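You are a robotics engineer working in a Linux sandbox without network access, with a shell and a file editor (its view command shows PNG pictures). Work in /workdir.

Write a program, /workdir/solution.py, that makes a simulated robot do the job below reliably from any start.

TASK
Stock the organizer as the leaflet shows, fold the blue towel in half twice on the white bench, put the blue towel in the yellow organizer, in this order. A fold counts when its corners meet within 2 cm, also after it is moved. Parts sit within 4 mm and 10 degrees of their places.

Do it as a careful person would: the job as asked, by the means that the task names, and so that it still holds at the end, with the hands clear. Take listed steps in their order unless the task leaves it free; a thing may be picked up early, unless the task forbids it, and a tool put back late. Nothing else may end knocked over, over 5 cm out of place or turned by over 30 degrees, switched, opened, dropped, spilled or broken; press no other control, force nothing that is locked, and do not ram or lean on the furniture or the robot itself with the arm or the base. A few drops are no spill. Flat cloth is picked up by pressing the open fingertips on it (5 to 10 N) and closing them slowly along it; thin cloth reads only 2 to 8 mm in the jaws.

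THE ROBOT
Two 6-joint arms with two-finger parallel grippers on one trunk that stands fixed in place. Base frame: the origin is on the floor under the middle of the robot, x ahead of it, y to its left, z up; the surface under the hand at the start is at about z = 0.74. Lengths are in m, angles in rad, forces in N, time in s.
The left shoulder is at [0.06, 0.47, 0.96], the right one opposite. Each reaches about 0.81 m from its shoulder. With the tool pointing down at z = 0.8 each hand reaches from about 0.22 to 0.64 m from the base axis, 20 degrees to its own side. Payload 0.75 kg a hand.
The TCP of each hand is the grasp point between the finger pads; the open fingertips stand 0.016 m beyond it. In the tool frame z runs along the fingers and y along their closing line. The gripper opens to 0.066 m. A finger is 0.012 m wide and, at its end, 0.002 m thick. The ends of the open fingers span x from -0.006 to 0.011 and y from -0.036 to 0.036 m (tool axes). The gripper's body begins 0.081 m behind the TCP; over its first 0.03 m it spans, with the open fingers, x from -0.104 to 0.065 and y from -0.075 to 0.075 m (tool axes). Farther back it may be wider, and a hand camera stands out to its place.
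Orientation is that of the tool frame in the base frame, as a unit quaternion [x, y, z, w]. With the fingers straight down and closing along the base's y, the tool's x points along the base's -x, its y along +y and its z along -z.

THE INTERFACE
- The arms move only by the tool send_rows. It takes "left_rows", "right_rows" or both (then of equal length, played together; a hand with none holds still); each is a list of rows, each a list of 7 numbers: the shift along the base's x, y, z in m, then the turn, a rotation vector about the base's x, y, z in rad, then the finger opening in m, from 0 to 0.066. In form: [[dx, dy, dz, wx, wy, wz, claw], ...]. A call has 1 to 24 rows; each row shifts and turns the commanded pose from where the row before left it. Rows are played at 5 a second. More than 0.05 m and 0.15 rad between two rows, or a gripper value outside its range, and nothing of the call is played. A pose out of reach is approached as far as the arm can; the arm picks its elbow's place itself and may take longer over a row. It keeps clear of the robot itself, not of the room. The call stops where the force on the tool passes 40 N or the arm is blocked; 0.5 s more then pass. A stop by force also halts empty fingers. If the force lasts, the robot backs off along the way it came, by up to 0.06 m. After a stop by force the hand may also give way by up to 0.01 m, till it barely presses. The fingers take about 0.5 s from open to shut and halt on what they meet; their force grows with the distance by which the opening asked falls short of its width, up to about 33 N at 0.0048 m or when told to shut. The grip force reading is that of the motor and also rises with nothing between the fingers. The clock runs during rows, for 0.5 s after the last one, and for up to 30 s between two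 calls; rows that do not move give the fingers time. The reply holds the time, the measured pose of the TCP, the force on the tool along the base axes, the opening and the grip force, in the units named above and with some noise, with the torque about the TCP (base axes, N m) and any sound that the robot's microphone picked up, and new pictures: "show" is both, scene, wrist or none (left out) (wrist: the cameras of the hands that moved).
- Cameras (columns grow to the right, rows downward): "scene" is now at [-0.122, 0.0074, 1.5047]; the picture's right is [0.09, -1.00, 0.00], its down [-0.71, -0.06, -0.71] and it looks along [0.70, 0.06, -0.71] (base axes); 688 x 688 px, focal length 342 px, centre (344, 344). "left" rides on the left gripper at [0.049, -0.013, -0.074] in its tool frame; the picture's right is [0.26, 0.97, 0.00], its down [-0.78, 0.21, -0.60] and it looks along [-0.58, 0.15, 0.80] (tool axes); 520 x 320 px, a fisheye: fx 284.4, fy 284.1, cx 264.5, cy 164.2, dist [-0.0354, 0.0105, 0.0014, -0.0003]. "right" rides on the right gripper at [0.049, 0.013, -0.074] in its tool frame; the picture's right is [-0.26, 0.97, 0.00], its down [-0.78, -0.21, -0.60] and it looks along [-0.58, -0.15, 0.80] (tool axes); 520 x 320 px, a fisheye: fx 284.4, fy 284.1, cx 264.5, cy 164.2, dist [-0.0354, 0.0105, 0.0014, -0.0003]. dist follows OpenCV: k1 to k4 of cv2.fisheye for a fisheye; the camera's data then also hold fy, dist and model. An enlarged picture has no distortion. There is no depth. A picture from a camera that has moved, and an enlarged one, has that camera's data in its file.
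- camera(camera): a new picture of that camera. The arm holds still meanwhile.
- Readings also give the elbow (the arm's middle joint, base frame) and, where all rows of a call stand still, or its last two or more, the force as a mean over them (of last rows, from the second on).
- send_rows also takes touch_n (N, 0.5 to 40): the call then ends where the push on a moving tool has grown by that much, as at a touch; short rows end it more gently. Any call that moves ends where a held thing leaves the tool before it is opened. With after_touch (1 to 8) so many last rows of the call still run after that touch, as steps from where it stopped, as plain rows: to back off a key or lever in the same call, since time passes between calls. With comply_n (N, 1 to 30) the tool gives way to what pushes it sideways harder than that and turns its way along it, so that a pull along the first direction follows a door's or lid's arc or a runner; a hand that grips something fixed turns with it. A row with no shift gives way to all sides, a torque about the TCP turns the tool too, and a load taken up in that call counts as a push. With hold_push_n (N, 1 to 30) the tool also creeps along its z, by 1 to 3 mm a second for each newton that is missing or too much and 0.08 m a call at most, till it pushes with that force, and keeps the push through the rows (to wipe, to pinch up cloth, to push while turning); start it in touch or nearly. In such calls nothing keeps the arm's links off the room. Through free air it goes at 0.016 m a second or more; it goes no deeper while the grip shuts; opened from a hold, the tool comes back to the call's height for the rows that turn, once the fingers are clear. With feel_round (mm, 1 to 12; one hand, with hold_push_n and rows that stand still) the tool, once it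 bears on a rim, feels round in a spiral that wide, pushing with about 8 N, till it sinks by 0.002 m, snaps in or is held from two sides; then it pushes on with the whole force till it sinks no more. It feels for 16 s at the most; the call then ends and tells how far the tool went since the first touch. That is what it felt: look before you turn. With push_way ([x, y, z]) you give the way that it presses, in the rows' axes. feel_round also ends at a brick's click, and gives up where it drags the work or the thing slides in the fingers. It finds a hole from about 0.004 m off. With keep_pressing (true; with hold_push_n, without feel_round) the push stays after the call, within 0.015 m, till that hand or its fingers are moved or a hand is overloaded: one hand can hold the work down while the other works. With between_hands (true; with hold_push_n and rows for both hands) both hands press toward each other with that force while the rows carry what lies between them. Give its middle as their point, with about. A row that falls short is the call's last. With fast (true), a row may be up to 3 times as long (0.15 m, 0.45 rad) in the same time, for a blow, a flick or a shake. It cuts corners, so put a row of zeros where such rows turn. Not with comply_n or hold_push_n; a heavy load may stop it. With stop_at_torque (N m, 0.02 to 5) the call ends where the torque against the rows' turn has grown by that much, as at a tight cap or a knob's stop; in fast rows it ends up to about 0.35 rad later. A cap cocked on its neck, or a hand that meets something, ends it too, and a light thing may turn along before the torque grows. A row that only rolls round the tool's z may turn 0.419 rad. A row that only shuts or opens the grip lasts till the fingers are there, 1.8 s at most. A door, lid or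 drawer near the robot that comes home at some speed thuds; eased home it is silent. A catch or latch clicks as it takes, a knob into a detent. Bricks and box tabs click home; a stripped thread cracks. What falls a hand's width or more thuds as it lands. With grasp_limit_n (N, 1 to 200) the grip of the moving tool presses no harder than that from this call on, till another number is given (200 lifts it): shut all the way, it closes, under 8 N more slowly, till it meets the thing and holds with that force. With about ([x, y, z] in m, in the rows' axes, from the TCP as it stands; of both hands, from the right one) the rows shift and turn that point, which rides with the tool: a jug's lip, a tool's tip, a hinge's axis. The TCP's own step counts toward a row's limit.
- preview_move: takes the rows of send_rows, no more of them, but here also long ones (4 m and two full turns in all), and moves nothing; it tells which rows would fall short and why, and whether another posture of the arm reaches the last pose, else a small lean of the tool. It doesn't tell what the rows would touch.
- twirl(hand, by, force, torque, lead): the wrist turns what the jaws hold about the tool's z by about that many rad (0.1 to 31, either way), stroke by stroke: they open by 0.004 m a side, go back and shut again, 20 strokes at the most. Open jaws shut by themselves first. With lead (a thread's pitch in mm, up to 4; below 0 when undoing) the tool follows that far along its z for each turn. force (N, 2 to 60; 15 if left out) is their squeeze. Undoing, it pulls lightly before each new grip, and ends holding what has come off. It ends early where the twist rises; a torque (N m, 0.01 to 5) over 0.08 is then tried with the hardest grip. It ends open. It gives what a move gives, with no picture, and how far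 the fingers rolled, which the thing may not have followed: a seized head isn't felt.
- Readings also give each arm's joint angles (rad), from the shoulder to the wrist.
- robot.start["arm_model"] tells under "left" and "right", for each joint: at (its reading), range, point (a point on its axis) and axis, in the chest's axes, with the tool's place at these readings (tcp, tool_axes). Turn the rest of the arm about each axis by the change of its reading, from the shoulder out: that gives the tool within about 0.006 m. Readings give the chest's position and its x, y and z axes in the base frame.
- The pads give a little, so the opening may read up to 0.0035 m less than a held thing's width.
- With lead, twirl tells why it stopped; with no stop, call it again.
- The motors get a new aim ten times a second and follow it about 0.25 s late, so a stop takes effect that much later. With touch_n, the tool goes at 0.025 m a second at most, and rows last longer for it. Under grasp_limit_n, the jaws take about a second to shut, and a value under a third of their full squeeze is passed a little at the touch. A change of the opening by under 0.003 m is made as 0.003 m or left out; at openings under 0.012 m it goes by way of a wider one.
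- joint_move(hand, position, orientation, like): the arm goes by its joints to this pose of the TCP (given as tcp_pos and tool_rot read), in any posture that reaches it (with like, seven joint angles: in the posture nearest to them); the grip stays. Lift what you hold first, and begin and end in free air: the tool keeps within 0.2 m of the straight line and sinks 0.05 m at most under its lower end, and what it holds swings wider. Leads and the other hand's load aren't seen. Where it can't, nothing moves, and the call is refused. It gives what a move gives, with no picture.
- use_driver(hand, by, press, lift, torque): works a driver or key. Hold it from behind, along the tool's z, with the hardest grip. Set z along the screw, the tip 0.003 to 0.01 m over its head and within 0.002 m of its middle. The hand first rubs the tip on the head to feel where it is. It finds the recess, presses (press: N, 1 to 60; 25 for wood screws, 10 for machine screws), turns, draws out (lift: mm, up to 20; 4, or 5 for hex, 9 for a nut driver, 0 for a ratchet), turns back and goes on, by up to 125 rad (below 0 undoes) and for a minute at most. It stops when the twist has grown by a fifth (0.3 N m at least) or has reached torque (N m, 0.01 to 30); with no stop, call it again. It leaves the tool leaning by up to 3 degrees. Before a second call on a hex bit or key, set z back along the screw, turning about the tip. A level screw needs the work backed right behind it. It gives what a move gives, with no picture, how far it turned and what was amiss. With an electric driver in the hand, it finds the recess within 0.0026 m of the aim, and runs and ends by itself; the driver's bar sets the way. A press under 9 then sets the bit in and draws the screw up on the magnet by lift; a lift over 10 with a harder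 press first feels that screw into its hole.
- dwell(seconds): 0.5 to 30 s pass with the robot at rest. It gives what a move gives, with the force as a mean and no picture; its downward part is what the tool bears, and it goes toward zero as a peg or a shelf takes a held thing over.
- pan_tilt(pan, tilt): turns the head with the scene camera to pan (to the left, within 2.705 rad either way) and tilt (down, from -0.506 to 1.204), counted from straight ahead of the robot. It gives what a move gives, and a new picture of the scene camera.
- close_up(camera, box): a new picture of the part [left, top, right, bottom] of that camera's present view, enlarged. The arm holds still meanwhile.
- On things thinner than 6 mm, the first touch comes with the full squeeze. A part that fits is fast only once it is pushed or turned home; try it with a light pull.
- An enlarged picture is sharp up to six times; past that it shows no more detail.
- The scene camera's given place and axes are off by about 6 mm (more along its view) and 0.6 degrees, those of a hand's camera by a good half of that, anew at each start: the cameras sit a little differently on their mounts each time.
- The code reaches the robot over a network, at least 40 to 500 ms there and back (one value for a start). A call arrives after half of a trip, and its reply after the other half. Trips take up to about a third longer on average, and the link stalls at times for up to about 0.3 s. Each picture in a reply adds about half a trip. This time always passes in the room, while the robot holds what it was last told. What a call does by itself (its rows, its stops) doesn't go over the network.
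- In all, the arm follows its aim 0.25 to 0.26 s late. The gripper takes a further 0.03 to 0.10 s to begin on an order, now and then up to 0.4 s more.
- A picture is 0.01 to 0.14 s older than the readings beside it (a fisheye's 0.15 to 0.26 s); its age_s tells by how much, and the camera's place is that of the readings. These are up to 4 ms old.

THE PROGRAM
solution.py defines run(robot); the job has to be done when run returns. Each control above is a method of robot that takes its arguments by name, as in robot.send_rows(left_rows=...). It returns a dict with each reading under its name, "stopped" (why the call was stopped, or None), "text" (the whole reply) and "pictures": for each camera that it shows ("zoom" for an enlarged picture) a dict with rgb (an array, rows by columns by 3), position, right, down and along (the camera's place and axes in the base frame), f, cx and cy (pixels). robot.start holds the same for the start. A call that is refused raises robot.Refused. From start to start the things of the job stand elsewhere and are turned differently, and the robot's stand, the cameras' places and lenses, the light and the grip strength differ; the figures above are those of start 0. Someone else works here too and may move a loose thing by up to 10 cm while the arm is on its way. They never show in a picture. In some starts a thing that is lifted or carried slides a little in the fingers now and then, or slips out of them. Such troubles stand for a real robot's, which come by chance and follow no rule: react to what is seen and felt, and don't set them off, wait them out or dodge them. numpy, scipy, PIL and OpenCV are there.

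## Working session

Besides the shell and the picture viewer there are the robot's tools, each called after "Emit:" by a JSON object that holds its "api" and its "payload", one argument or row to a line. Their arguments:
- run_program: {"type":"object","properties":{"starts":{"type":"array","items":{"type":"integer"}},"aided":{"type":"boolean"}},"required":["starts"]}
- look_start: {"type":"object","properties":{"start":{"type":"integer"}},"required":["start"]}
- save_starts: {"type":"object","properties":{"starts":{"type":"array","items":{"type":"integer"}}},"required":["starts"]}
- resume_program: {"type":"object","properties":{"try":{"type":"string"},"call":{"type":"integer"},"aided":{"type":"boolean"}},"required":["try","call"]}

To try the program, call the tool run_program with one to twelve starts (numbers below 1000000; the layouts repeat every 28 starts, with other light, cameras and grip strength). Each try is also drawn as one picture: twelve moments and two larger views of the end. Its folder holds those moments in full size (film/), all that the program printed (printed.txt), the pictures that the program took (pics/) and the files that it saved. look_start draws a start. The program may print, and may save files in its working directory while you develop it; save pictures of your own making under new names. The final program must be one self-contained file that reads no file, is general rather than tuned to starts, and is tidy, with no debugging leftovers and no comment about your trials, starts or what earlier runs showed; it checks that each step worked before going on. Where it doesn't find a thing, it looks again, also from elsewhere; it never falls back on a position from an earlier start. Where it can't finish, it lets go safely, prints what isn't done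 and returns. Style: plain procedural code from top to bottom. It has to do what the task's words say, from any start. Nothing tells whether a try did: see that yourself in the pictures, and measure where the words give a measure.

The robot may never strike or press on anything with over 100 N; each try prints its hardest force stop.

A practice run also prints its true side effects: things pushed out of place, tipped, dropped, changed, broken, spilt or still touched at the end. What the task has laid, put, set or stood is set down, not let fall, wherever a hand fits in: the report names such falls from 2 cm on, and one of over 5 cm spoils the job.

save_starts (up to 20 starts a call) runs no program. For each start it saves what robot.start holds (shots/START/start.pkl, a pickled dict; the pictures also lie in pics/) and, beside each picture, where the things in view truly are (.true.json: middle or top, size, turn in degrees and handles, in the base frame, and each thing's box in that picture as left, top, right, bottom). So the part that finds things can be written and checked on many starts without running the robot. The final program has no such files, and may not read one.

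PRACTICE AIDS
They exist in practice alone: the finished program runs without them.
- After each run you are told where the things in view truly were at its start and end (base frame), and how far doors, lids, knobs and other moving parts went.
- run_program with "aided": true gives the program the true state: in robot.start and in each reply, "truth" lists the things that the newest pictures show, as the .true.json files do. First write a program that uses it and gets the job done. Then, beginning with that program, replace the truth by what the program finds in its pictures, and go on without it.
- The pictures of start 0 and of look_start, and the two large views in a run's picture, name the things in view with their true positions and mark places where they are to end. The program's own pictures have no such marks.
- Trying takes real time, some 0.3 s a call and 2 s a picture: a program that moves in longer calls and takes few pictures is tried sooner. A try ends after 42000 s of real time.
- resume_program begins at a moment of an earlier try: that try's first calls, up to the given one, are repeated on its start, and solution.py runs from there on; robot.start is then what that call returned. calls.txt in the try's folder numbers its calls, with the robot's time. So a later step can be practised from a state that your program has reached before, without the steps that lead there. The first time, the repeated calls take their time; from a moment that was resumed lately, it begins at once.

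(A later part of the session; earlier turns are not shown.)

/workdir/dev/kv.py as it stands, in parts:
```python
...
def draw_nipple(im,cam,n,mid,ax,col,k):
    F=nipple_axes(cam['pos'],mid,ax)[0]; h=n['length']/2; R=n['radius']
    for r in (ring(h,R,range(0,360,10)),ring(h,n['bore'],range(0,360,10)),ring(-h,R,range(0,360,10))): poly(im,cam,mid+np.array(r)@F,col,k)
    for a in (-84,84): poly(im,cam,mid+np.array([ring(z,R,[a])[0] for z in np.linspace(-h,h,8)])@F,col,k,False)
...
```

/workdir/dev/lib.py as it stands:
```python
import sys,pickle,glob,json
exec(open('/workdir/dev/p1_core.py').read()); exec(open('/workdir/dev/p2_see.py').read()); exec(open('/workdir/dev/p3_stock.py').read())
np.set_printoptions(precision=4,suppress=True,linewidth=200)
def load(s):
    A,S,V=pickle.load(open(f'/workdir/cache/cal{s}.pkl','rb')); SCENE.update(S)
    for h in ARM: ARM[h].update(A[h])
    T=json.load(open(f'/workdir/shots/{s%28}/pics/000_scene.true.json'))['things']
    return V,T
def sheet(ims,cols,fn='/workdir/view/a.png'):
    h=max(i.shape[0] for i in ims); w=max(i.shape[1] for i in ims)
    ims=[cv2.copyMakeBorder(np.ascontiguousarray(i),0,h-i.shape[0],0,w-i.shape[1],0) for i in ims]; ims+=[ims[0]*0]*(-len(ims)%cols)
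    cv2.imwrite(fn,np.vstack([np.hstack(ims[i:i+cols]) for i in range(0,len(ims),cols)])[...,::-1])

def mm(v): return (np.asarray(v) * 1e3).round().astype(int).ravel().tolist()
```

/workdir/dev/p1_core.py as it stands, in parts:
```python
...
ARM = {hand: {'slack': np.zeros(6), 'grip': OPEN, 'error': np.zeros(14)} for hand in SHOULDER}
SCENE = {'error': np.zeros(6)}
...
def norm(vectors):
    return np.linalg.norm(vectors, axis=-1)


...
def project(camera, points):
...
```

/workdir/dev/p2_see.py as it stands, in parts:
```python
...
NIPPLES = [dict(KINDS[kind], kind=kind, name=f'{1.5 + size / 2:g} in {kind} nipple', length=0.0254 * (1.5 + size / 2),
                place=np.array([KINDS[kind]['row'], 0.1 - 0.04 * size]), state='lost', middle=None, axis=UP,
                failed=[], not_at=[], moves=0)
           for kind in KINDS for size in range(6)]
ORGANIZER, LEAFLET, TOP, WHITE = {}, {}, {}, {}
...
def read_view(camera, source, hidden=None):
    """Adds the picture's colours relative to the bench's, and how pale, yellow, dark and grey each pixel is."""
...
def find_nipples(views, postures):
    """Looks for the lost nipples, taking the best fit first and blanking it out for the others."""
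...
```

```bash
cd /workdir; cat dev/p2_see.py
```

```text
# ---------------------------------------------------------------- the things on the bench

FLOOR, BLOCK, WALL = 0.744, 0.764, 0.77      # heights of the organizer
HALF_ORGANIZER = np.array([0.165, 0.128])    # its x runs from the labels to the tray
THREAD = 0.0129                              # the length of a nipple's threaded ends
KINDS = {'brass': {'radius': 0.0106, 'bore': 0.0077, 'row': -0.130, 'hole': 0.01165},
         'black': {'radius': 0.0132, 'bore': 0.0103, 'row': -0.077, 'hole': 0.0143}}

# As the leaflet has it: brass in the front row, then black in the back row, each from 1.5 in at the left to 4 in.
NIPPLES = [dict(KINDS[kind], kind=kind, name=f'{1.5 + size / 2:g} in {kind} nipple', length=0.0254 * (1.5 + size / 2),
                place=np.array([KINDS[kind]['row'], 0.1 - 0.04 * size]), state='lost', middle=None, axis=UP,
                failed=[], not_at=[], moves=0)
           for kind in KINDS for size in range(6)]
ORGANIZER, LEAFLET, TOP, WHITE = {}, {}, {}, {}


def on_organizer(local, z, pose=None):
    """Points given in the organizer's axes, for one pose (x, y, yaw) of it or many."""
    x, y, yaw = np.moveaxis(np.asarray(ORGANIZER['pose'] if pose is None else pose), -1, 0).reshape(
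        (3,) + np.shape(pose)[:-1] + (1,) * (np.ndim(local) - 1))
    a, b = np.moveaxis(np.asarray(local), -1, 0)
    return np.stack(np.broadcast_arrays(x + a * np.cos(yaw) - b * np.sin(yaw), y + a * np.sin(yaw) + b * np.cos(yaw), z), -1)


def in_organizer(points):
    return (points[..., :2] - ORGANIZER['pose'][:2]) @ rot_z(ORGANIZER['pose'][2])[:2, :2]


def organizer_gap(points):
    outside = np.abs(in_organizer(points)) - HALF_ORGANIZER
    return norm(np.maximum(outside, 0)) + np.minimum(outside.max(-1), 0)


def ground(points):
    """The height of what a thing would rest on at these points."""
    return np.where(organizer_gap(points) > 0, BENCH, np.where(in_organizer(points)[..., 0] < -0.055, BLOCK, FLOOR))


def seat_of(nipple):
    return on_organizer(nipple['place'], FLOOR + nipple['length'] / 2)


# ---------------------------------------------------------------- reading pictures

def ramp(values, zero, one):
    return np.clip((values - zero) / (one - zero), 0, 1)


def white_of(cameras):
    colours = np.vstack([camera['rgb'][::4, ::4].reshape(-1, 3) for camera in cameras]) + 1.0
    colours = colours[np.ptp(colours, axis=1) < 0.3 * colours.max(1)]
    return np.median(colours[colours.mean(1) > 0.5 * np.percentile(colours.mean(1), 90)], 0).astype(np.float32)


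def read_view(camera, source, hidden=None):
    """Adds the picture's colours relative to the bench's, and how pale, yellow, dark and grey each pixel is."""
    colour = cv2.GaussianBlur(camera['rgb'].astype(np.float32), (0, 0), 0.8) / WHITE[source]
    light = colour.mean(2)
    warmth = (colour[..., 0] - colour[..., 2]) / (colour[..., 0] + colour[..., 2] + 0.1)
    yellow = ramp(warmth, 0.14, 0.3)
    dark = ramp(light, 0.38 - 0.03 * yellow, 0.28 - 0.06 * yellow)
    pale = ramp(light, 0.55, 0.68) * (1 - yellow) * ramp(warmth, -0.15, -0.08)
    classes = np.dstack([pale, yellow * (1 - dark), dark, np.maximum(1 - pale - dark - yellow * (1 - dark), 0)])
    seen = np.ones_like(light) if hidden is None else 1 - hidden.astype(np.float32)
    return dict(camera, colour=np.dstack([colour, seen]), classes=classes * seen[..., None])


# Cross sections of a finger: z, its least and most x, and its least and most y counted from the pad.
FINGER = np.array([(0.016, -0.004, 0.008, 0.0, 0.003), (-0.034, -0.024, 0.022, 0.006, 0.02), (-0.081, -0.026, 0.026, 0.008, 0.028)])


def finger_points(opening, side):
    return np.array([(x, side * (opening / 2 + y), z) for z in np.linspace(0.016, -0.081, 17)
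                     for x0, x1, y0, y1 in [[np.interp(-z, -FINGER[:, 0], FINGER[:, k]) for k in range(1, 5)]]
                     for x in np.linspace(x0, x1, 4) for y in (y0, y1)])


def finger_hulls(opening):
    return [points[points[:, 2] > -0.05] for points in (finger_points(opening, side) for side in (-1, 1))]


def hand_look(robot, hand):
    return read_view(hand_view(robot, hand), hand, covered(ARM[hand]['camera'], finger_hulls(ARM[hand]['width']), 2))


def blanked(view, clouds):
    seen = 1 - covered(view, clouds)[..., None]
    return dict(view, colour=view['colour'] * seen, classes=view['classes'] * seen)


def scene_look(robot, middle, half):
    return read_view(scene_zoom(robot, at(middle, BENCH + 0.02), half), 'scene')


def climb(score, start, steps, rounds=4):
    """Goes uphill on a function that scores many parameter rows at once, with ever shorter steps."""
    moves = np.array(np.meshgrid(*[[0, -1, 1]] * len(start))).reshape(len(start), -1).T
    best, steps = np.array(start, float), np.array(steps, float)
    for _ in range(rounds):
        for _ in range(8):
            scores = score(best + moves * steps)
            best = best + moves[np.argmax(scores)] * steps
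            if np.argmax(scores) == 0:
                break
        steps = steps / 2
    return best, scores.max()


def edge_strength(view, points, outward):
    """The change in colour across contours, and whether both of their sides are in sight."""
    inside, outside = (sample(view, points + way * outward, view['colour']) for way in (-1, 1))
    return (outside - inside)[..., :3], np.minimum(inside[..., 3], outside[..., 3]) > 0.99


# ---------------------------------------------------------------- finding the bench, the organizer and the leaflet

def find_bench(views):
    """Finds the near, left and right edges of the bench's top, each as a point and the way inward from it."""
    grid = level_grid((0.55, 0.1), 0.9, 0.004)[115:-170]
    pale = np.max([sample(view, grid, view['classes'])[..., 0] for view in views], axis=0) > 0.5
    _, labels, stats, _ = cv2.connectedComponentsWithStats(cv2.morphologyEx(pale.astype(np.uint8), cv2.MORPH_OPEN, np.ones((5, 5))))
    points = grid[np.isin(labels, 1 + np.flatnonzero(stats[1:, 4] > 2000)), :2]
    yaw = min(np.radians(np.arange(-10, 10.1, 0.25)),
              key=lambda yaw: np.mean(points @ heading(yaw)) - np.percentile(points @ heading(yaw), 0.3))
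    TOP['inward'] = np.array([heading(yaw), heading(yaw + np.pi / 2), heading(yaw - np.pi / 2)])
    TOP['edges'] = np.percentile(points @ TOP['inward'].T, 0.1, axis=0)


def bench_margin(points):
    return (points[..., :2] @ TOP['inward'].T - TOP['edges']).min(-1)


def organizer_pattern(local):
    holes = np.min([norm(local - nipple['place']) - nipple['hole'] for nipple in NIPPLES], axis=0)
    outside = (np.abs(local) - HALF_ORGANIZER).max(-1)
    return np.select([holes < 0, outside < 0, outside < 0.024], [-3.0, 1.0, -1.5], 0.0).astype(np.float32)


def organizer_likeness(view, points):
    classes, colour = sample(view, points, view['classes']), sample(view, points, view['colour'])
    return classes[..., 1] * (2 * ramp(colour[..., 0], 0.75, 0.95) - 1) - classes[..., 0]


def fit_holes(view, pose, turn):
    """Lays the holes' rims on their edges in a picture. Returns the organizer's pose and the rims' contrast."""
    ways = heading(np.linspace(0, 2 * np.pi, 24, endpoint=False)).T
    rims = np.vstack([nipple['place'] + nipple['hole'] * ways for nipple in NIPPLES])
    outward = on_organizer(0.0008 * np.tile(ways, (len(NIPPLES), 1)), 0, (0, 0, pose[2]))

    def poses(rows):
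        yaw = pose[2] + rows[:, 2]
        return np.column_stack([pose[:2] + rows[:, :2] + 0.1 * (heading(yaw).T - heading(pose[2])), yaw])

    def score(rows):
        change, seen = edge_strength(view, on_organizer(rims, BLOCK, poses(rows)), outward)
        return (np.clip(change[..., 0], -0.2, 0.7) * seen).sum(1) / max(seen[0].sum(), 24)

    best, contrast = max((climb(score, [x, y, 0], [0.0015, 0.0015, turn], 5) for x in (-0.002, 0.002) for y in (-0.002, 0.002)),
                         key=lambda fit: fit[1])
    return poses(best[None])[0], contrast


def fit_block(views, nipple):
    """Measures the holes' rims from close by. Returns the mouth of the nipple's hole and the organizer's pose, or None."""
    pose, contrast = fit_holes(views[0], ORGANIZER['pose'], 0)
    if contrast < 0.05 or norm(pose - ORGANIZER['pose']) > 0.015:
        return None
    ways = heading(np.linspace(0, 2 * np.pi, 32, endpoint=False)).T
    mouth, empty = on_organizer(nipple['place'], BLOCK, pose), [other for other in NIPPLES if other['state'] != 'seated']
    rims = on_organizer(np.vstack([other['place'] + other['hole'] * ways for other in empty] * len(views)), BLOCK, pose) - mouth
    outward = on_organizer(np.tile(ways, (len(empty) * len(views), 1)), 0, (0, 0, pose[2]))
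    eyes = np.repeat([view['pos'] for view in views], len(rims) // len(views), axis=0)
    usual, across = np.array([0.003, 0.003, 0.002, 0.008, 0.008, 0.01]), np.arange(-0.003, 0.00301, 0.0001)

    def placed(x):
        return mouth + x[:3] + rims @ rot(x[3:]).T

    x = np.zeros(6)
    for _ in range(3):
        strips = np.split(placed(x)[:, None] + across[:, None] * outward[:, None], len(views))
        colour = np.vstack([sample(view, strip, view['colour']) for view, strip in zip(views, strips)])
        rise = colour[:, 8:, 0] - colour[:, :-8, 0]
        clear = (colour[..., 3].min(1) > 0.99) & (rise.max(1) > 0.05)
        if clear.sum() < (40 if len(views) == 1 else 20):
            return None
        weights = np.maximum(rise - 0.6 * rise.max(1, keepdims=True), 1e-9)
        edges = placed(x) + (weights @ across[4:-4] / weights.sum(1))[:, None] * outward
        normals = unit(np.cross(np.cross(UP, outward), edges - eyes))
        fit = least_squares(lambda x: np.r_[((placed(x) - edges) * normals).sum(1)[clear] / 0.0002, x / usual], x,
                            loss='soft_l1', x_scale=usual)
        x = fit.x
    if np.median(np.abs(fit.fun)) > 1.5:
        return None
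    yaw = pose[2] + x[5]
    return mouth + x[:3], np.r_[on_organizer(-nipple['place'], 0, np.r_[mouth[:2] + x[:2], yaw])[:2], yaw]


def find_organizer(view):
    grid = level_grid((0.5, -0.08), 0.56, 0.004, BLOCK)[25:-25]
    likeness, best = organizer_likeness(view, grid), (0, None)
    patch = level_grid((0.002, 0.002), 0.236, 0.004)[..., :2]
    for yaw in np.radians(np.arange(-180, 180, 3)):
        pattern = organizer_pattern(patch @ rot_z(yaw)[:2, :2])
        _, score, _, (column, row) = cv2.minMaxLoc(cv2.matchTemplate(likeness, pattern, cv2.TM_CCORR))
        if score / np.abs(pattern).sum() > best[0]:
            best = score / np.abs(pattern).sum(), np.r_[grid[row, column, :2] - patch[0, 0], yaw]
    if best[0] < 0.3:
        return None
    pose, contrast = fit_holes(view, best[1], 0.012)
    return pose if contrast > 0.15 else best[1]


def find_leaflet(views):
    """Finds the shadow under the leaflet's lower edge."""
    best = (0,)
    for yaw in np.radians(np.arange(-24, 24.1, 0.5)):
        grid = (level_grid((0, 0), 0.45, 0.002)[110:-110] - BENCH * UP) @ rot_z(yaw).T + [0.72, -0.08, BENCH]
        light = np.max([sample(view, grid, view['colour'])[..., 2] for view in views], axis=0)
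        step = np.clip(light[2:] - light[:-2], -0.15, 0.15) * (light[2:] > 0.6) * (light[:-2] > 0.3)
        along = cv2.blur(step, (210, 1), borderType=cv2.BORDER_CONSTANT)
        _, score, _, (column, row) = cv2.minMaxLoc(along - 0.25 * np.maximum(grid[1:-1, :, 0] - 0.7, 0))
        best = max(best, (score, *grid[row, column, :2], yaw))
    if best[0] > 0.05:
        LEAFLET['pose'] = np.array(best[1:])
    return best[0] > 0.05


# ---------------------------------------------------------------- finding nipples

def nipple_outline(nipple, middle, axis, margin=0.0):
    frame = nipple_axes(middle + [0.3, 0.5, 0.7], middle, axis)[0]
    rings = [ring(way * nipple['length'] / 2, nipple['radius'] + margin, range(0, 360, 20)) for way in (-1, 0, 1)]
    return middle + np.vstack(rings) @ frame


def without(view, nipples):
    """The view with these nipples blanked out."""
    return blanked(view, [nipple_outline(nipple, nipple['middle'], nipple['axis'], 0.0012)
                          for nipple in nipples if nipple['state'] != 'lost'])


def nipple_axes(eye, middles, axes):
    """Each nipple's axis toward the end that faces the eye, the way across it to the eye, and the way to its side."""
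    toward = unit(eye - middles)
    facing = (toward * axes).sum(-1, keepdims=True)
    axes = axes * np.where(facing < 0, -1, 1)
    front = unit(toward - np.abs(facing) * axes)
    return np.stack([axes, front, np.cross(axes, front)], -2), np.abs(facing)


def ring(along, radius, degrees):
    return [(along, radius * np.cos(angle), radius * np.sin(angle)) for angle in np.radians(degrees)]


def nipple_pattern(nipple):
    """Points on and round a nipple, how each counts when pale, yellow, dark or grey, and if it is on the end face."""
    half, radius, brass = nipple['length'] / 2, nipple['radius'], nipple['kind'] == 'brass'
    body = (-1, 1, -0.6, -0.6) if brass else (-1, -1, 1, -0.2)
    thread = body if brass else (-0.4, -1, -0.4, 1)
    round_it = (0.7, -0.5, 0, 0.5) if brass else (0.7, 0, -0.5, 0.2)
    parts = [(ring(half, 0.7 * nipple['bore'], range(0, 360, 45)) + ring(half, 0, [0, 0]), (-1, -0.6, 1, -0.6), 1),
             (ring(half, (radius + nipple['bore']) / 2, range(0, 360, 45)), (0, 1, -0.5, 0) if brass else (-1, -1, 1, 0.3), 1),
             (ring(half, radius + 0.002, range(90, 271, 30)), round_it, 1),
             (ring(-half - 0.001, radius + 0.002, range(-60, 61, 20)), round_it, 0)]
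    for along in (0.003 - half, 0.011 - half, half - 0.011, half - 0.004):
        parts.append((ring(along, radius, (-45, 0, 45)), thread, 0))
    for along in np.linspace(0.017 - half, half - 0.017, 4):
        parts.append((ring(along, radius, (-50, 0, 50)), body, 0))
    for along in np.linspace(0.003 - half, half - 0.003, 6):
        parts.append((ring(along, radius + 0.002, (-90, 90)), round_it, 0))
    return [np.array([part[k] if k else point for part in parts for point in part[0]]) for k in range(3)]


def nipple_scores(views, nipple, middles, axes):
    """How well the nipple fits the pictures in each of these poses, from -1 to about 0.8."""
    local, worth, on_end = nipple_pattern(nipple)
    parts, total, weight = np.column_stack([worth[:, 0] <= 0, worth[:, 0] > 0]).astype(float), 0, 0
    for view in views:
        frames, facing = nipple_axes(view['pos'], middles, axes)
        classes = sample(view, middles[:, None] + local @ frames, view['classes'])
        shown = np.where(on_end, ramp(facing, 0.1, 0.5), ramp(facing, 1, 0.85))
        total = total + (shown * (classes * worth).sum(2)) @ parts
        weight = weight + (shown * classes.sum(2)) @ parts
    return total / np.maximum(weight, [25, 12]) @ [0.7, 0.3]


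def resting(nipple, rows):
    """The middles and axes for rows of x, y (standing) or x, y, heading (lying)."""
    lying = rows.shape[1] == 3
    middles = np.column_stack([rows[:, :2], ground(rows) + (nipple['radius'] if lying else nipple['length'] / 2)])
    return middles, np.column_stack([heading(rows[:, 2]).T, 0 * rows[:, 2]]) if lying else UP + 0 * middles


def row_of(nipple):
    return nipple['middle'][:2] if nipple['axis'][2] > 0.7 else np.r_[nipple['middle'][:2], bearing(nipple['axis'])]


def rest_at(nipple, row):
    middles, axes = resting(nipple, row[None])
    nipple.update(state='loose', middle=middles[0], axis=axes[0])


def fit_resting(views, nipple, row, step=0.002):
    return climb(lambda rows: nipple_scores(views, nipple, *resting(nipple, rows)), row, [step, step, 0.08][:len(row)], 3)


def likelihood(views, nipple, rows):
    """The score of resting places, less what speaks against them."""
    missed = sum(norm(rows[:, :2] - place) < 0.025 for place in nipple['not_at'])
    return nipple_scores(views, nipple, *resting(nipple, rows)) - 0.12 * missed


def best_place(views, nipple, lying):
    """Where on the bench or in the tray the nipple fits the pictures best: a row for resting, and its score."""
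    grid = level_grid((0.55, -0.15), 0.54, 0.004)[45:-45]
    grid[..., 2] = ground(grid)
    body = np.array((-1, 1, -0.3, -0.3) if nipple['kind'] == 'brass' else (-1, -1, 0.7, 0.7), np.float32)
    bore = np.array((-1, -0.3, 1, -0.3), np.float32)
    probes = [(nipple['radius'], body)] if lying else [(nipple['length'], bore), (0.6 * nipple['length'], body), (0.01, body)]
    votes = sum(sample(view, grid + height * UP, view['classes']) @ worth for view in views for height, worth in probes)
    votes = cv2.GaussianBlur(votes, (0, 0), 1) - cv2.blur(votes, (11, 11))
    peaks = (votes == cv2.dilate(votes, np.ones((3, 3)))) & (bench_margin(grid) > 0)
    rows = grid[peaks][np.argsort(-votes[peaks])[:40], :2]
    rows = (rows[:, None] + level_grid((0, 0), 0.004, 0.004)[..., :2].reshape(-1, 2) + 0.002).reshape(-1, 2)
    if lying:
        rows = np.array([(*row, angle) for row in rows for angle in np.arange(0, np.pi, 0.2)])
    rows = rows[np.argsort(-likelihood(views, nipple, rows))[:6]]
    rows = np.array([fit_resting(views, nipple, row)[0] for row in rows])
    scores = likelihood(views, nipple, rows)
    return rows[np.argmax(scores)], scores.max()


def find_nipples(views, postures):
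    """Looks for the lost nipples, taking the best fit first and blanking it out for the others."""
    views, fits = [without(view, NIPPLES) for view in views], {}
    while True:
        lost = [nipple for nipple in NIPPLES if nipple['state'] == 'lost']
        for nipple in lost:
            row, score = fits.get(nipple['name'], (None, 1))
            if row is None or likelihood(views, nipple, row[None])[0] < max(score - 0.05, 0.55):
                fits[nipple['name']] = max((best_place(views, nipple, posture == 'lying') for posture in postures),
                                           key=lambda fit: fit[1])
        nipple = max(lost, key=lambda nipple: fits[nipple['name']][1], default=None)
        if nipple is None or fits[nipple['name']][1] < 0.33:
            return
        rest_at(nipple, fits[nipple['name']][0])
        views = [without(view, [nipple]) for view in views]


def nipple_edges(view, nipple, middles, axes):
    """How sharply a nipple's rims, the ends of its threads and its sides show in a picture, for each of these poses."""
    half, radius, front = nipple['length'] / 2, nipple['radius'], range(-60, 61, 10)
    arcs = np.array(ring(half, radius - 0.0004, range(0, 360, 15)) + ring(half, nipple['bore'], range(0, 360, 15))
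                    + ring(half - THREAD, radius, front) + ring(THREAD - half, radius, front) + ring(-half, radius - 0.0004, front))
    sides = np.vstack([ring(along, radius, (-80, 80)) for along in np.linspace(0.002 - half, half - 0.004, 14)])
    frames = nipple_axes(view['pos'], middles, axes)[0]
    points = middles[:, None] + np.vstack([arcs, sides]) @ frames
    tangents = np.vstack([np.cross([1, 0, 0], arcs), 0 * sides + [1, 0, 0]]) @ frames
    change, seen = edge_strength(view, points, 0.0005 * unit(np.cross(tangents, points - view['pos'])))
    return (np.sqrt(np.minimum(norm(change), 0.6)) * seen).sum(1) / np.maximum(seen.sum(1), 30)


def fit_closely(view, nipple):
    """Fits a resting nipple in a hand's picture. Returns its row and a score, which is over 1 if it is really there."""
    def score(rows):
        poses = resting(nipple, rows)
        return nipple_scores([view], nipple, *poses) + 2 * nipple_edges(view, nipple, *poses)

    row = fit_resting([view], nipple, row_of(nipple))[0]
    return climb(score, row, [0.001, 0.001, 0.03][:len(row)], 4)
```

```bash
cd /workdir; cat dev/x_dev.py dev/e9.py dev/kv.py; for s in 3 4; do echo "=== $s"; grep -E "MOVE|SEARCH|NOPLAN|BACK|GIVEUP|look [0-9-]|STOP|shut|truth|stood" runs/024_start$s/log.txt | cut -c1-200; done
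```

```text
import pickle, os, time, json
LOG=[]; TRUTH={}
_note=note
def note(reply):
    if reply.get('truth'):
        for t in reply['truth']:
            if 'nipple' not in t['name'] and 'centre' in t: TRUTH[t['name']]=t
        TRUTH['all']=reply['truth']
    if 'time' in reply: TRUTH['time']=reply['time']
    return _note(reply)
def log(*a):
    with open('log.txt','a') as f: print('%.0f'%TRUTH.get('time',0),*a,file=f)
np.set_printoptions(precision=4,suppress=True,linewidth=200)
def start_no(): return int(os.getcwd().split('start')[-1].split('_')[0])
def cached_calibrate(robot):
    note(robot.start); fn='/workdir/cache/cal%d.pkl'%start_no()
    if os.path.exists(fn):
        follow(robot, {hand: line(hand, tcp(hand), parked(hand), 0.045) for hand in ARM})
        pic = note(robot.pan_tilt(pan=0.08, tilt=0.85))['pictures']['scene']
        A,S,V=pickle.load(open(fn,'rb')); SCENE.update(S); SCENE['picture']=pic
        for h in ARM: ARM[h]['error']=A[h]['error']; ARM[h]['fingers']=A[h]['fingers']
        return V
    t0=time.time(); V=calibrate(robot); log('cal',time.time()-t0,[len(V[h]) for h in V],SCENE['error'],[ARM[h]['error'] for h in ARM])
    pickle.dump((ARM,SCENE,V),open(fn,'wb')); pickle.dump(TRUTH,open(fn.replace('cal','truth'),'wb'))
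    follow(robot, {hand: line(hand, tcp(hand), (tcp(hand)[0]+[0,0,0.1],tool(0)), 0.045) for hand in ARM})
    follow(robot, {hand: line(hand, tcp(hand), parked(hand), 0.045) for hand in ARM})
    return V
def corners(): return np.array(TRUTH['blue towel']['own_corners'])

_send=send
def send(robot,commands,grips,**o):
    t0=TRUTH.get('time',0); r=_send(robot,commands,grips,**o); n=len(next(iter(commands.values())))
    if n<5 and r['time']-t0>5.5 and not o.get('hold_push_n') and not o.get('touch_n'): log('  SLOW %.1f'%(r['time']-t0),r['text'][:260].replace('\n',' | '))
    if r['stopped']: log('  STOP',r['stopped'][11:82],r['left_wrist_force'],r['right_wrist_force'])
    return r
SHOT=[0]
def truth_box():
    o=TRUTH['yellow organizer']; a=np.radians(o['yaw']+90)
    return {'middle':np.array(o['centre'][:2]),'yaw':a}
KEPT=[0]
def keep(tag,hand,view,nipple,held=None):
    cam={k:v for k,v in view.items() if k not in('colour','classes')}
    pickle.dump(dict(tag=tag,hand=hand,cam=cam,mount=ARM[hand]['camera']|{'rgb':None},pose=tcp(hand),width=ARM[hand]['width'],k=NIPPLES.index(nipple) if False else [n is nipple for n in NIPPLES].index(True),held=held,nipples=[dict(n) for n in NIPPLES],org=ORGANIZER['pose'],white=dict(WHITE),truth=TRUTH.get('all')),open('k%03d_%s.pkl'%(KEPT[0],tag),'wb')); KEPT[0]+=1
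def log_truth():
    out=[]
    for n in NIPPLES:
        T=[t for t in TRUTH.get('all',[]) if t['name'].startswith(n['kind']) and abs(t['size'][2]-n['length'])<0.003]
        out.append(n['state'][:2]+(':%d/%d'%(1e3*norm(np.array(T[0]['centre'])-n['middle']),T[0]['tilt']) if T and n['middle'] is not None else ''))
    log('TRUTH',*out)
def begin(robot):
    V = cached_calibrate(robot)
    for h in ARM: ARM[h]['camera'] = mounted(hand_view(robot, h), tcp(h))
    WHITE.update(scene=white_of(SCENE['bench']), left=white_of(V['left']), right=white_of(V['right']))
    find_bench([read_view(c, 'scene') for c in SCENE['bench']])
    H = cv2.dilate(ARM['right']['fingers'].astype(np.uint8), np.ones((5, 5)))
    return [read_view(c, 'right', H) for c in V['right']]
def keep_views(views):
    pickle.dump(dict(views=[{k:v for k,v in w.items() if k not in('colour','classes')}|{'seen':w['colour'][...,3]>0.5} for w in views],nipples=[dict(n) for n in NIPPLES],org=ORGANIZER['pose'],white=dict(WHITE),top=dict(TOP),truth=TRUTH.get('all')),open('s%03d.pkl'%KEPT[0],'wb'))
def experiment(robot): pass
LIMIT=[1e9]
_follow=follow
def follow(robot,paths,grip=None,**o):
    if TRUTH.get('time',0)>LIMIT[0]: LIMIT[0]=1e9; raise GiveUp('time limit')
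    return _follow(robot,paths,grip,**o)

_seat = seat; DROPPED = []
def seat(robot, hand, nipple, held, axes):
    k = [n is nipple for n in NIPPLES].index(True)
    if k in {3: (4, 10), 4: (1, 7), 9: (11,)}.get(start_no(), ()) and k not in DROPPED:
        DROPPED.append(k); p, A = tcp(hand); foot = point_of(hand, foot_of(nipple, held)); lift(robot, hand, 0.02)
        A2 = A @ rot_y(0.55 if A[2, 2] < -0.95 else 0.55); move(robot, hand, foot + 0.014 * UP - A2 @ foot_of(nipple, held), A2); log('DROP')
        hold_still(robot, hand, [OPEN] * 4); return let_go_of(robot, hand, nipple, 'lost')
    return _seat(robot, hand, nipple, held, axes)
def run(robot):
    views = begin(robot); LIMIT[0] = 620
    try: stock_organizer(robot, views)
    except GiveUp as e: log('GIVEUP', e)
    log_truth(); keep('final', 'right', scene_look(robot, (0.5, -0.1), 0.35), NIPPLES[0])
    pickle.dump((ARM, SCENE, NIPPLES, ORGANIZER, LEAFLET, TOP, WHITE), open('state.pkl', 'wb'))
# kv.py RUN_start idx... : overlay the believed nipple and holes on kept views
exec(open('/workdir/dev/lib.py').read())
def kload(fn):
    K=pickle.load(open(fn,'rb')); WHITE.update(K['white']); ORGANIZER['pose']=K['org']
    for n,m in zip(NIPPLES,K['nipples']): n.update(m)
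    K['view']=read_view(K['cam'],K['hand'],covered(mounted(K['cam'],K['pose']),finger_hulls(K['width']),2)) if K['cam']['rgb'].shape[0]<600 else read_view(K['cam'],'scene'); K['n']=NIPPLES[K['k']]; return K
def poly(im,cam,P,col,k,closed=True): cv2.polylines(im,[(((project(cam,P)+.5)*k-.5)*16).astype(np.int32)],closed,col,1,cv2.LINE_AA,4)
def draw_nipple(im,cam,n,mid,ax,col,k):
    F=nipple_axes(cam['pos'],mid,ax)[0]; h=n['length']/2; R=n['radius']
    for r in (ring(h,R,range(0,360,10)),ring(h,n['bore'],range(0,360,10)),ring(-h,R,range(0,360,10))): poly(im,cam,mid+np.array(r)@F,col,k)
    for a in (-84,84): poly(im,cam,mid+np.array([ring(z,R,[a])[0] for z in np.linspace(-h,h,8)])@F,col,k,False)
def picture(K,k=1.5,held=None,org=None):
    cam=K['view']; im=cv2.resize((255*(cam['rgb']/255.)**0.7).astype(np.uint8),None,fx=k,fy=k,interpolation=cv2.INTER_CUBIC); n=K['n']; p,A=K['pose']; held=K['held'] if held is None else held
    for m in NIPPLES: poly(im,cam,on_organizer(m['place']+m['hole']*heading(np.linspace(0,6.283,40)).T,BLOCK,org),(0,0,255),k)
    if held is not None: draw_nipple(im,cam,n,p+A@held[0],A@held[1],(0,255,0),k)
    elif n['middle'] is not None: draw_nipple(im,cam,n,n['middle'],n['axis'],(255,0,0),k)
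    return im
if __name__=='__main__' and sys.argv[0].endswith('kv.py'):
    ims=[]
    for i in sys.argv[2:]:
        fn=glob.glob(f'/workdir/runs/{sys.argv[1]}/k{int(i):03d}_*')[0]; im=picture(kload(fn)); cv2.putText(im,fn.split('/')[-1],(5,20),0,.7,(255,0,0),2); ims.append(im)
    sheet(ims,2)
=== 3
5 MOVE 1.5 in brass nipple right cost 5.1 (0.42, 0.009) hole
26   look 1.80 [-0.2, 0.6]
34     shut w 0.0198 [-2.0, -0.3, -1.8]
52 MOVE 2 in brass nipple right cost 0.7 (0.3, 0.018) hole
56   look 1.92 [-0.2, 0.6]
63     shut w 0.0199 [0.8, 0.6, -0.2]
89 MOVE 2.5 in brass nipple right cost 0.1 (0.15, 0.018) hole
95   look 1.83 [0.0, 0.3]
100     shut w 0.02 [-0.4, 0.4, 1.3]
126 MOVE 3 in brass nipple right cost 0.0 (0, 0.018) hole
131   look 1.82 [-0.3, 0.3]
137     shut w 0.0201 [0.5, 1.3, -0.6]
152 MOVE 3.5 in brass nipple right cost 0.0 (0, 0.018) hole
157   look 1.75 [0.1, 0.4]
162     shut w 0.0202 [0.1, 0.3, -0.2]
169 SEARCH
174 MOVE 4 in brass nipple right cost 0.0 (0, 0.018) hole
185   look 1.82 [0.2, 0.5]
191     shut w 0.0202 [1.1, 0.1, -0.4]
207 NOPLAN 3.5 in brass nipple
207 SEARCH
212 NOPLAN 3.5 in brass nipple
212 SEARCH
212 MOVE 3 in black nipple right cost 2.3 (0, 0.018) [ 0.55   -0.19    0.7781]
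241   look 1.68 [1.2, 0.3]
248     shut w 0.0254 [-1.0, -0.5, -0.5]
253     stood [-0.6, 0.4, 3.7]
255 MOVE 3.5 in black nipple right cost 2.1 (0, 0.018) [ 0.39   -0.382   0.7844]
272   look 1.55 [-0.6, -0.8]
278     shut w 0.0255 [-0.8, -0.1, 0.8]
283     stood [1.3, 0.3, 0.6]
285 MOVE 2 in black nipple right cost 2.9 (0.3, 0.018) [0.454  0.002  0.7694]
298   look 1.81 [1.5, -1.1]
305     shut w 0.0252 [-0.3, 1.4, 0.2]
312     stood [0.3, -1.5, 0.3]
314 NOPLAN 3.5 in brass nipple
314 SEARCH
320 NOPLAN 3.5 in brass nipple
320 SEARCH
320 NOPLAN 3.5 in brass nipple
320 SEARCH
320 NOPLAN 3.5 in brass nipple
320 SEARCH
320 NOPLAN 3.5 in brass nipple
320 SEARCH
320 MOVE 4 in black nipple right cost 3.1 (0.42, 0.018) [ 0.614  -0.478   0.7908]
367   look 1.85 [0.6, -0.2]
375     shut w 0.0255 [-0.9, 0.9, -1.9]
382     stood [2.6, -0.4, 0.1]
384 GIVEUP the 3.5 in brass nipple could not be put into its hole
=== 4
5 MOVE 1.5 in brass nipple right cost 1.3 (0, 0.009) hole
22   look 1.55 [2.0, -0.3]
28     shut w 0.0197 [-0.6, -0.1, -0.8]
53 MOVE 2 in brass nipple right cost 0.2 (0, 0.018) hole
60   look 1.79 [1.0, -1.6]
66     shut w 0.0198 [-0.1, -0.1, 0.2]
74 SEARCH
78 MOVE 3 in brass nipple right cost 0.0 (0, 0.018) hole
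91   look 1.80 [1.5, 0.4]
101     shut w 0.02 [-0.4, -0.2, 0.1]
121 MOVE 3.5 in brass nipple right cost 0.1 (0, 0.018) hole
126   look 1.37 [1.4, -0.4]
135     shut w 0.0201 [0.5, 0.4, 2.0]
153 MOVE 4 in brass nipple right cost 0.1 (0, 0.018) hole
160   look 1.82 [1.4, 0.4]
169     shut w 0.0201 [-0.7, -0.5, 0.9]
209 NOPLAN 2 in brass nipple
209 SEARCH
215 MOVE 2 in brass nipple right cost 6.8 (0.8, 0.018) [ 0.486  -0.478   0.7654]
238   look 1.66 [-1.1, 1.9, 22.5]
245     shut w 0.0198 [0.2, -0.7, 0.2]
258     stood [-0.4, -0.4, 3.3]
261 MOVE 2 in brass nipple right cost 0.1 (0, 0.018) hole
270   look 1.61 [4.0, 1.0]
276     shut w 0.0198 [-0.6, 0.9, -1.4]
297 MOVE 4 in brass nipple right cost 0.2 (0, 0.018) hole
302   look 0.60 [-1.1, 2.9]
302 SEARCH
307 MOVE 4 in brass nipple right cost 0.2 (0, 0.018) hole
319   look 0.59 [-1.4, 2.1]
319 SEARCH
324 MOVE 4 in brass nipple right cost 0.2 (0, 0.018) hole
338   look 0.61 [-2.4, 0.1]
338 SEARCH
343 NOPLAN 2.5 in brass nipple
343 SEARCH
343 MOVE 2.5 in brass nipple right cost 0.2 (0, 0.018) hole
362   look 0.70 [7.7, 18.3]
362 SEARCH
368 NOPLAN 2.5 in brass nipple
368 SEARCH
368 NOPLAN 2.5 in brass nipple
368 SEARCH
368 MOVE 2.5 in brass nipple right cost 0.2 (0, 0.018) hole
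394   look 0.93 [15.5, 20.9]
394 SEARCH
400 NOPLAN 2.5 in brass nipple
400 SEARCH
400 NOPLAN 2.5 in brass nipple
400 SEARCH
400 MOVE 1.5 in black nipple right cost 3.4 (0, 0.018) [ 0.518  -0.35    0.7591]
435   look 1.57 [1.5, 1.5]
444     shut w 0.0251 [-0.2, -0.1, -1.8]
451     stood [4.4, 2.4, 5.2]
454 NOPLAN 2.5 in brass nipple
454 SEARCH
460 GIVEUP the 2.5 in brass nipple could not be put into its hole
```

```bash
cd /workdir; cat dev/v11.py; ls runs/024_start3/s*.pkl runs/024_start4/s*.pkl runs/024_start9/s*.pkl; grep -h TRUTH runs/024_start3/log.txt runs/024_start4/log.txt runs/024_start9/log.txt; cat dev/p4_slide.py | head -60
```

```text
exec(open('/workdir/dev/kv.py').read().split("if __name__")[0])
exec(open('/workdir/dev/p4_towel.py').read())
log=print; mm=lambda v,d=0:np.round(np.array(v)*1e3,d)
def state(r):
    A,S,N,O,L,T,W=pickle.load(open(f'/workdir/runs/{r}/state.pkl','rb'))
    for h in ARM: ARM[h].update(A[h])
    SCENE.update(S); LEAFLET.update(L); TOP.update(T); WHITE.update(W)
for r in ('022_start9','022_start4'):
    state(r); K=kload(glob.glob(f'/workdir/runs/{r}/k*_final.pkl')[0]); print([m['state'][:2] for m in NIPPLES])
    for t in K['truth']:
        if 'nipple' in t['name'] and t['tilt']>10:
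            m=[m for m in NIPPLES if t['name'].startswith(m['kind']) and abs(t['size'][2]-m['length'])<0.003][0]; m['state']='lost'
            V=[without(K['view'],NIPPLES)]
            print(m['name'],t['centre'],best_place(V,m,True),best_place(V,m,False),max((fit_resting(V,m,np.r_[t['centre'][:2],a],0.004) for a in np.arange(0,3.1,0.3)),key=lambda f:f[1]))
runs/024_start3/s015.pkl
runs/024_start3/s018.pkl
runs/024_start3/s024.pkl
runs/024_start3/state.pkl
runs/024_start4/s005.pkl
runs/024_start4/s016.pkl
runs/024_start4/s022.pkl
runs/024_start4/s023.pkl
runs/024_start4/s024.pkl
runs/024_start4/s025.pkl
runs/024_start4/s026.pkl
runs/024_start4/s028.pkl
runs/024_start4/state.pkl
runs/024_start9/s054.pkl
runs/024_start9/s055.pkl
runs/024_start9/state.pkl
5 TRUTH lo:6/0 lo:7/0 lo:5/0 lo:6/0 lo:6/0 lo:6/0 lo:5/0 lo:5/0 lo:5/0 lo:6/0 lo:5/0 lo:5/0
174 TRUTH se:8/0 se:7/0 se:6/0 se:7/0 lo:292/90 lo:6/0 lo:5/0 lo:5/0 lo:5/0 lo:6/0 lo:5/0 lo:5/0
212 TRUTH se:8/0 se:6/0 se:6/0 se:7/0 lo:396/90 se:7/0 lo:5/0 lo:5/0 lo:5/0 lo:6/0 lo:5/0 lo:5/0
212 TRUTH se:8/0 se:6/0 se:6/0 se:7/0 lo:6/90 se:7/0 lo:5/0 lo:5/0 lo:5/0 lo:6/0 lo:5/0 lo:5/0
320 TRUTH se:8/0 se:6/0 se:6/0 se:7/0 lo:6/90 se:7/0 lo:5/0 lo:8/0 lo:5/0 lo:7/0 lo:7/0 lo:5/0
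320 TRUTH se:8/0 se:6/0 se:6/0 se:7/0 lo:180/90 se:7/0 lo:5/0 lo:8/0 lo:5/0 lo:7/0 lo:7/0 lo:5/0
320 TRUTH se:8/0 se:6/0 se:6/0 se:7/0 lo:292/90 se:7/0 lo:5/0 lo:8/0 lo:5/0 lo:7/0 lo:7/0 lo:5/0
320 TRUTH se:8/0 se:6/0 se:6/0 se:7/0 lo:6/90 se:7/0 lo:5/0 lo:8/0 lo:5/0 lo:7/0 lo:7/0 lo:5/0
320 TRUTH se:8/0 se:6/0 se:6/0 se:7/0 lo:170/90 se:7/0 lo:5/0 lo:8/0 lo:5/0 lo:7/0 lo:7/0 lo:5/0
384 TRUTH se:8/0 se:6/0 se:6/0 se:7/0 lo:170/90 se:7/0 lo:5/0 lo:8/0 lo:5/0 lo:7/0 lo:7/0 lo:7/0
5 TRUTH lo:4/0 lo:4/0 lo:4/0 lo:4/0 lo:4/0 lo:4/0 lo:4/0 lo:4/0 lo:4/0 lo:4/0 lo:5/0 lo:4/0
78 TRUTH se:4/0 lo:433/90 lo:606/90 lo:4/0 lo:4/0 lo:4/0 lo:4/0 lo:4/0 lo:4/0 lo:4/0 lo:5/0 lo:4/0
215 TRUTH se:4/0 lo:4/90 lo:606/90 se:5/0 se:3/0 lo:29/0 lo:4/0 lo:4/0 lo:4/0 lo:4/0 lo:5/0 lo:4/0
307 TRUTH se:5/0 se:4/180 lo:608/90 se:5/0 se:4/0 lo:29/0 lo:4/0 lo:4/0 lo:4/0 lo:4/0 lo:5/0 lo:4/0
324 TRUTH se:5/0 se:4/180 lo:608/90 se:5/0 se:4/0 lo:29/0 lo:4/0 lo:4/0 lo:4/0 lo:4/0 lo:5/0 lo:4/0
343 TRUTH se:5/0 se:4/180 lo:608/90 se:5/0 se:4/0 lo:521/0 lo:4/0 lo:4/0 lo:4/0 lo:4/0 lo:5/0 lo:4/0
343 TRUTH se:5/0 se:4/180 lo:339/90 se:5/0 se:4/0 lo:521/0 lo:4/0 lo:4/0 lo:4/0 lo:4/0 lo:5/0 lo:4/0
368 TRUTH se:5/0 se:4/180 lo:466/90 se:5/0 se:4/0 lo:521/0 lo:4/0 lo:4/0 lo:4/0 lo:4/0 lo:5/0 lo:4/0
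368 TRUTH se:5/0 se:4/180 lo:483/90 se:5/0 se:4/0 lo:521/0 lo:4/0 lo:4/0 lo:4/0 lo:4/0 lo:5/0 lo:4/0
368 TRUTH se:5/0 se:4/180 lo:339/90 se:5/0 se:4/0 lo:521/0 lo:4/0 lo:4/0 lo:4/0 lo:4/0 lo:5/0 lo:4/0
400 TRUTH se:5/0 se:4/180 lo:400/90 se:5/0 se:4/0 lo:521/0 lo:4/0 lo:4/0 lo:4/0 lo:4/0 lo:5/0 lo:4/0
400 TRUTH se:5/0 se:4/180 lo:538/90 se:5/0 se:4/0 lo:521/0 lo:4/0 lo:4/0 lo:4/0 lo:4/0 lo:5/0 lo:4/0
400 TRUTH se:5/0 se:4/180 lo:383/90 se:5/0 se:4/0 lo:521/0 lo:4/0 lo:4/0 lo:4/0 lo:4/0 lo:5/0 lo:4/0
460 TRUTH se:5/0 se:4/180 lo:565/90 se:5/0 se:4/0 lo:521/0 lo:2/0 lo:4/0 lo:4/0 lo:4/0 lo:5/0 lo:4/0
460 TRUTH se:5/0 se:4/180 lo:565/90 se:5/0 se:4/0 lo:521/0 lo:2/0 lo:4/0 lo:4/0 lo:4/0 lo:5/0 lo:4/0
5 TRUTH lo:5/0 lo:4/0 lo:5/0 lo:4/0 lo:4/0 lo:4/0 lo:4/0 lo:4/0 lo:4/0 lo:6/0 lo:5/0 lo:6/0
581 TRUTH se:5/0 se:7/0 se:6/0 se:7/0 se:7/0 se:4/0 se:7/0 se:6/0 se:7/0 se:7/0 se:5/0 lo:278/90
612 TRUTH se:5/0 se:7/0 se:6/0 se:7/0 se:7/0 se:4/0 se:7/0 se:6/0 se:7/0 se:7/0 se:5/0 lo:275/90
638 TRUTH se:5/0 se:7/0 se:6/0 se:7/0 se:7/0 se:4/0 se:7/0 se:6/0 se:7/0 se:7/0 se:5/0 lo:275/90


# ---------------------------------------------------------------- making room on the bench

ASIDE = {'left': (np.array([0.3, 0.6, 0.93]), tool(0.3)), 'right': (np.array([0.27, -0.47, 0.97]), tool(0.3))}
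EASY_REACH = 0.56            # a more stretched arm reads its own friction as a high force
SPIN = 0.028                 # pushed this far (m) beside its centre of mass, the organizer turns by 1 rad per m


def cross(a, b):
    return a[..., 0] * b[..., 1] - a[..., 1] * b[..., 0]


def low_tip(axes):
    """The lowest point of the fingertips, in the tool's axes."""
    return np.stack(np.broadcast_arrays(0.002 + 0.006 * np.clip(-axes[..., 2, 0] / 0.1, -1, 1), 0, TIP), -1)


def strain(hand, positions, axes):
    return np.maximum(norm(positions - HAND * axes[..., 2] - SHOULDER[hand]) - EASY_REACH, 0)


def stand_aside(robot):
    """Takes the empty hands out of the scene camera's view of the bench's middle."""
    for _ in range(2):
        paths = {}
        for hand in ARM:
            position, axes = tcp(hand)
            if norm(position - ASIDE[hand][0]) > 0.04 and 'tip' not in ARM[hand]:
                clear = position + max(0.92 - position[2], 0) * (UP - 0.5 * axes[:, 2] * [1, 1, 0]), axes
                paths[hand] = line(hand, (position, axes), clear, 0.048) + line(hand, clear, ASIDE[hand], 0.048)
        if paths:
            follow(robot, paths)


def leaflet_gap(points):
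    behind, aside = np.moveaxis((points[..., :2] - LEAFLET['pose'][:2]) @ rot_z(LEAFLET['pose'][2])[:2, :2], -1, 0)
    return np.maximum(-behind, np.abs(aside) - 0.21)


def organizer_corners(poses=None):
    return on_organizer(HALF_ORGANIZER * [[1, 1], [-1, -1], [1, -1], [-1, 1]], BENCH, poses)[..., :2]


def organizer_weight():
    """The organizer's centre of mass, in its own axes."""
    seated = in_state('seated')
    masses = np.array([0.5] + [140 * nipple['radius'] * nipple['length'] for nipple in seated])
    return masses @ ([(-0.035, 0)] + [nipple['place'] for nipple in seated]) / masses.sum()


def possible_pushes():
    """Pushes with the open fingertips on each side of the organizer. Yields their poses and the organizer's along them."""
    weight, gone = organizer_weight(), np.arange(0, 0.42, 0.003)
    for side in np.arange(4) * np.pi / 2:
        normal, across = heading(side), heading(side + np.pi / 2)
        half = HALF_ORGANIZER @ np.abs(across) - 0.042
        for place in np.r_[np.linspace(-half, half, 9), weight @ across + np.array([-0.012, 0, 0.012])]:
            yaws = ORGANIZER['pose'][2] + gone * (weight @ across - place) / SPIN
            centres = on_organizer(weight, 0)[:2] + 0.003 * (np.cumsum(heading(yaws + side), 1).T - heading(yaws[0] + side))
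```

```bash
cd /workdir; cat > dev/sv.py <<'EOF'
exec(open('/workdir/dev/kv.py').read().split("if __name__")[0])
for f in ('p4_slide','p5_towel'): exec(open(f'/workdir/dev/{f}.py').read())
log=print; mm=lambda v,d=0:np.round(np.array(v)*1e3).astype(int).ravel().tolist()
def state(r):
    A,S,N,O,L,T,W=pickle.load(open(f'/workdir/runs/{r}/state.pkl','rb'))
    for h in ARM: ARM[h].update(A[h])
    SCENE.update(S); LEAFLET.update(L); TOP.update(T); WHITE.update(W)
def sload(fn):
    state(fn.split('/')[0]); K=pickle.load(open('/workdir/runs/'+fn,'rb')); WHITE.update(K['white']); ORGANIZER['pose']=K['org']; TOP.update(K['top'])
    for n,m in zip(NIPPLES,K['nipples']): n.update(m)
    K['V']=[read_view(v,'scene' if v['rgb'].shape[1]!=520 else ('right' if v['pos'][1]<0 else 'left'),~v['seen']) for v in K['views']]
    K['T']=[[t for t in K['truth'] if t['name'].startswith(n['kind']) and abs(t['size'][2]-n['length'])<0.003] for n in NIPPLES]
    return K
def show(K,size=640,more=()):
    ims=[]
    for v in K['V']:
        k=size/max(v['rgb'].shape[:2]); im=cv2.resize(v['rgb'],None,fx=k,fy=k,interpolation=cv2.INTER_AREA)
        for n in NIPPLES:
            if n['state']!='lost': draw_nipple(im,v,n,n['middle'],n['axis'],(255,0,0),k)
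        for n,T in zip(NIPPLES,K['T']):
            if T and (n['state']=='lost' or norm(np.array(T[0]['centre'])-n['middle'])>0.015):
                u=(project(v,np.array(T[0]['centre']))*k).astype(int); cv2.circle(im,tuple(map(int,u)),14,(0,200,0),1)
        ims.append(im)
    return ims
EOF
cat > dev/v31.py <<'EOF'
exec(open('/workdir/dev/sv.py').read())
ims=[]
for fn in sys.argv[1:]:
    K=sload(fn); print(fn,len(K['V']),[n['name'] for n in NIPPLES if n['state']=='lost'],LEAFLET,TOP['edges']); find_nipples(K['V'],['standing','lying']); ims+=show(K)[:3]
sheet(ims,3)
EOF
python3 dev/v31.py 024_start3/s015.pkl 024_start4/s005.pkl 024_start9/s054.pkl
```

```text
024_start3/s015.pkl 3 ['3.5 in brass nipple'] {'pose': array([ 0.7004, -0.1397, -0.1571])} [ 0.2536 -0.5329 -0.7622]
024_start4/s005.pkl 3 ['2 in brass nipple', '2.5 in brass nipple'] {'pose': array([ 0.6976, -0.1605, -0.0785])} [ 0.243  -0.6293 -0.6628]
024_start9/s054.pkl 3 ['4 in black nipple'] {'pose': array([ 0.79 , -0.124,  0.   ])} [ 0.342 -0.528 -0.764]
```

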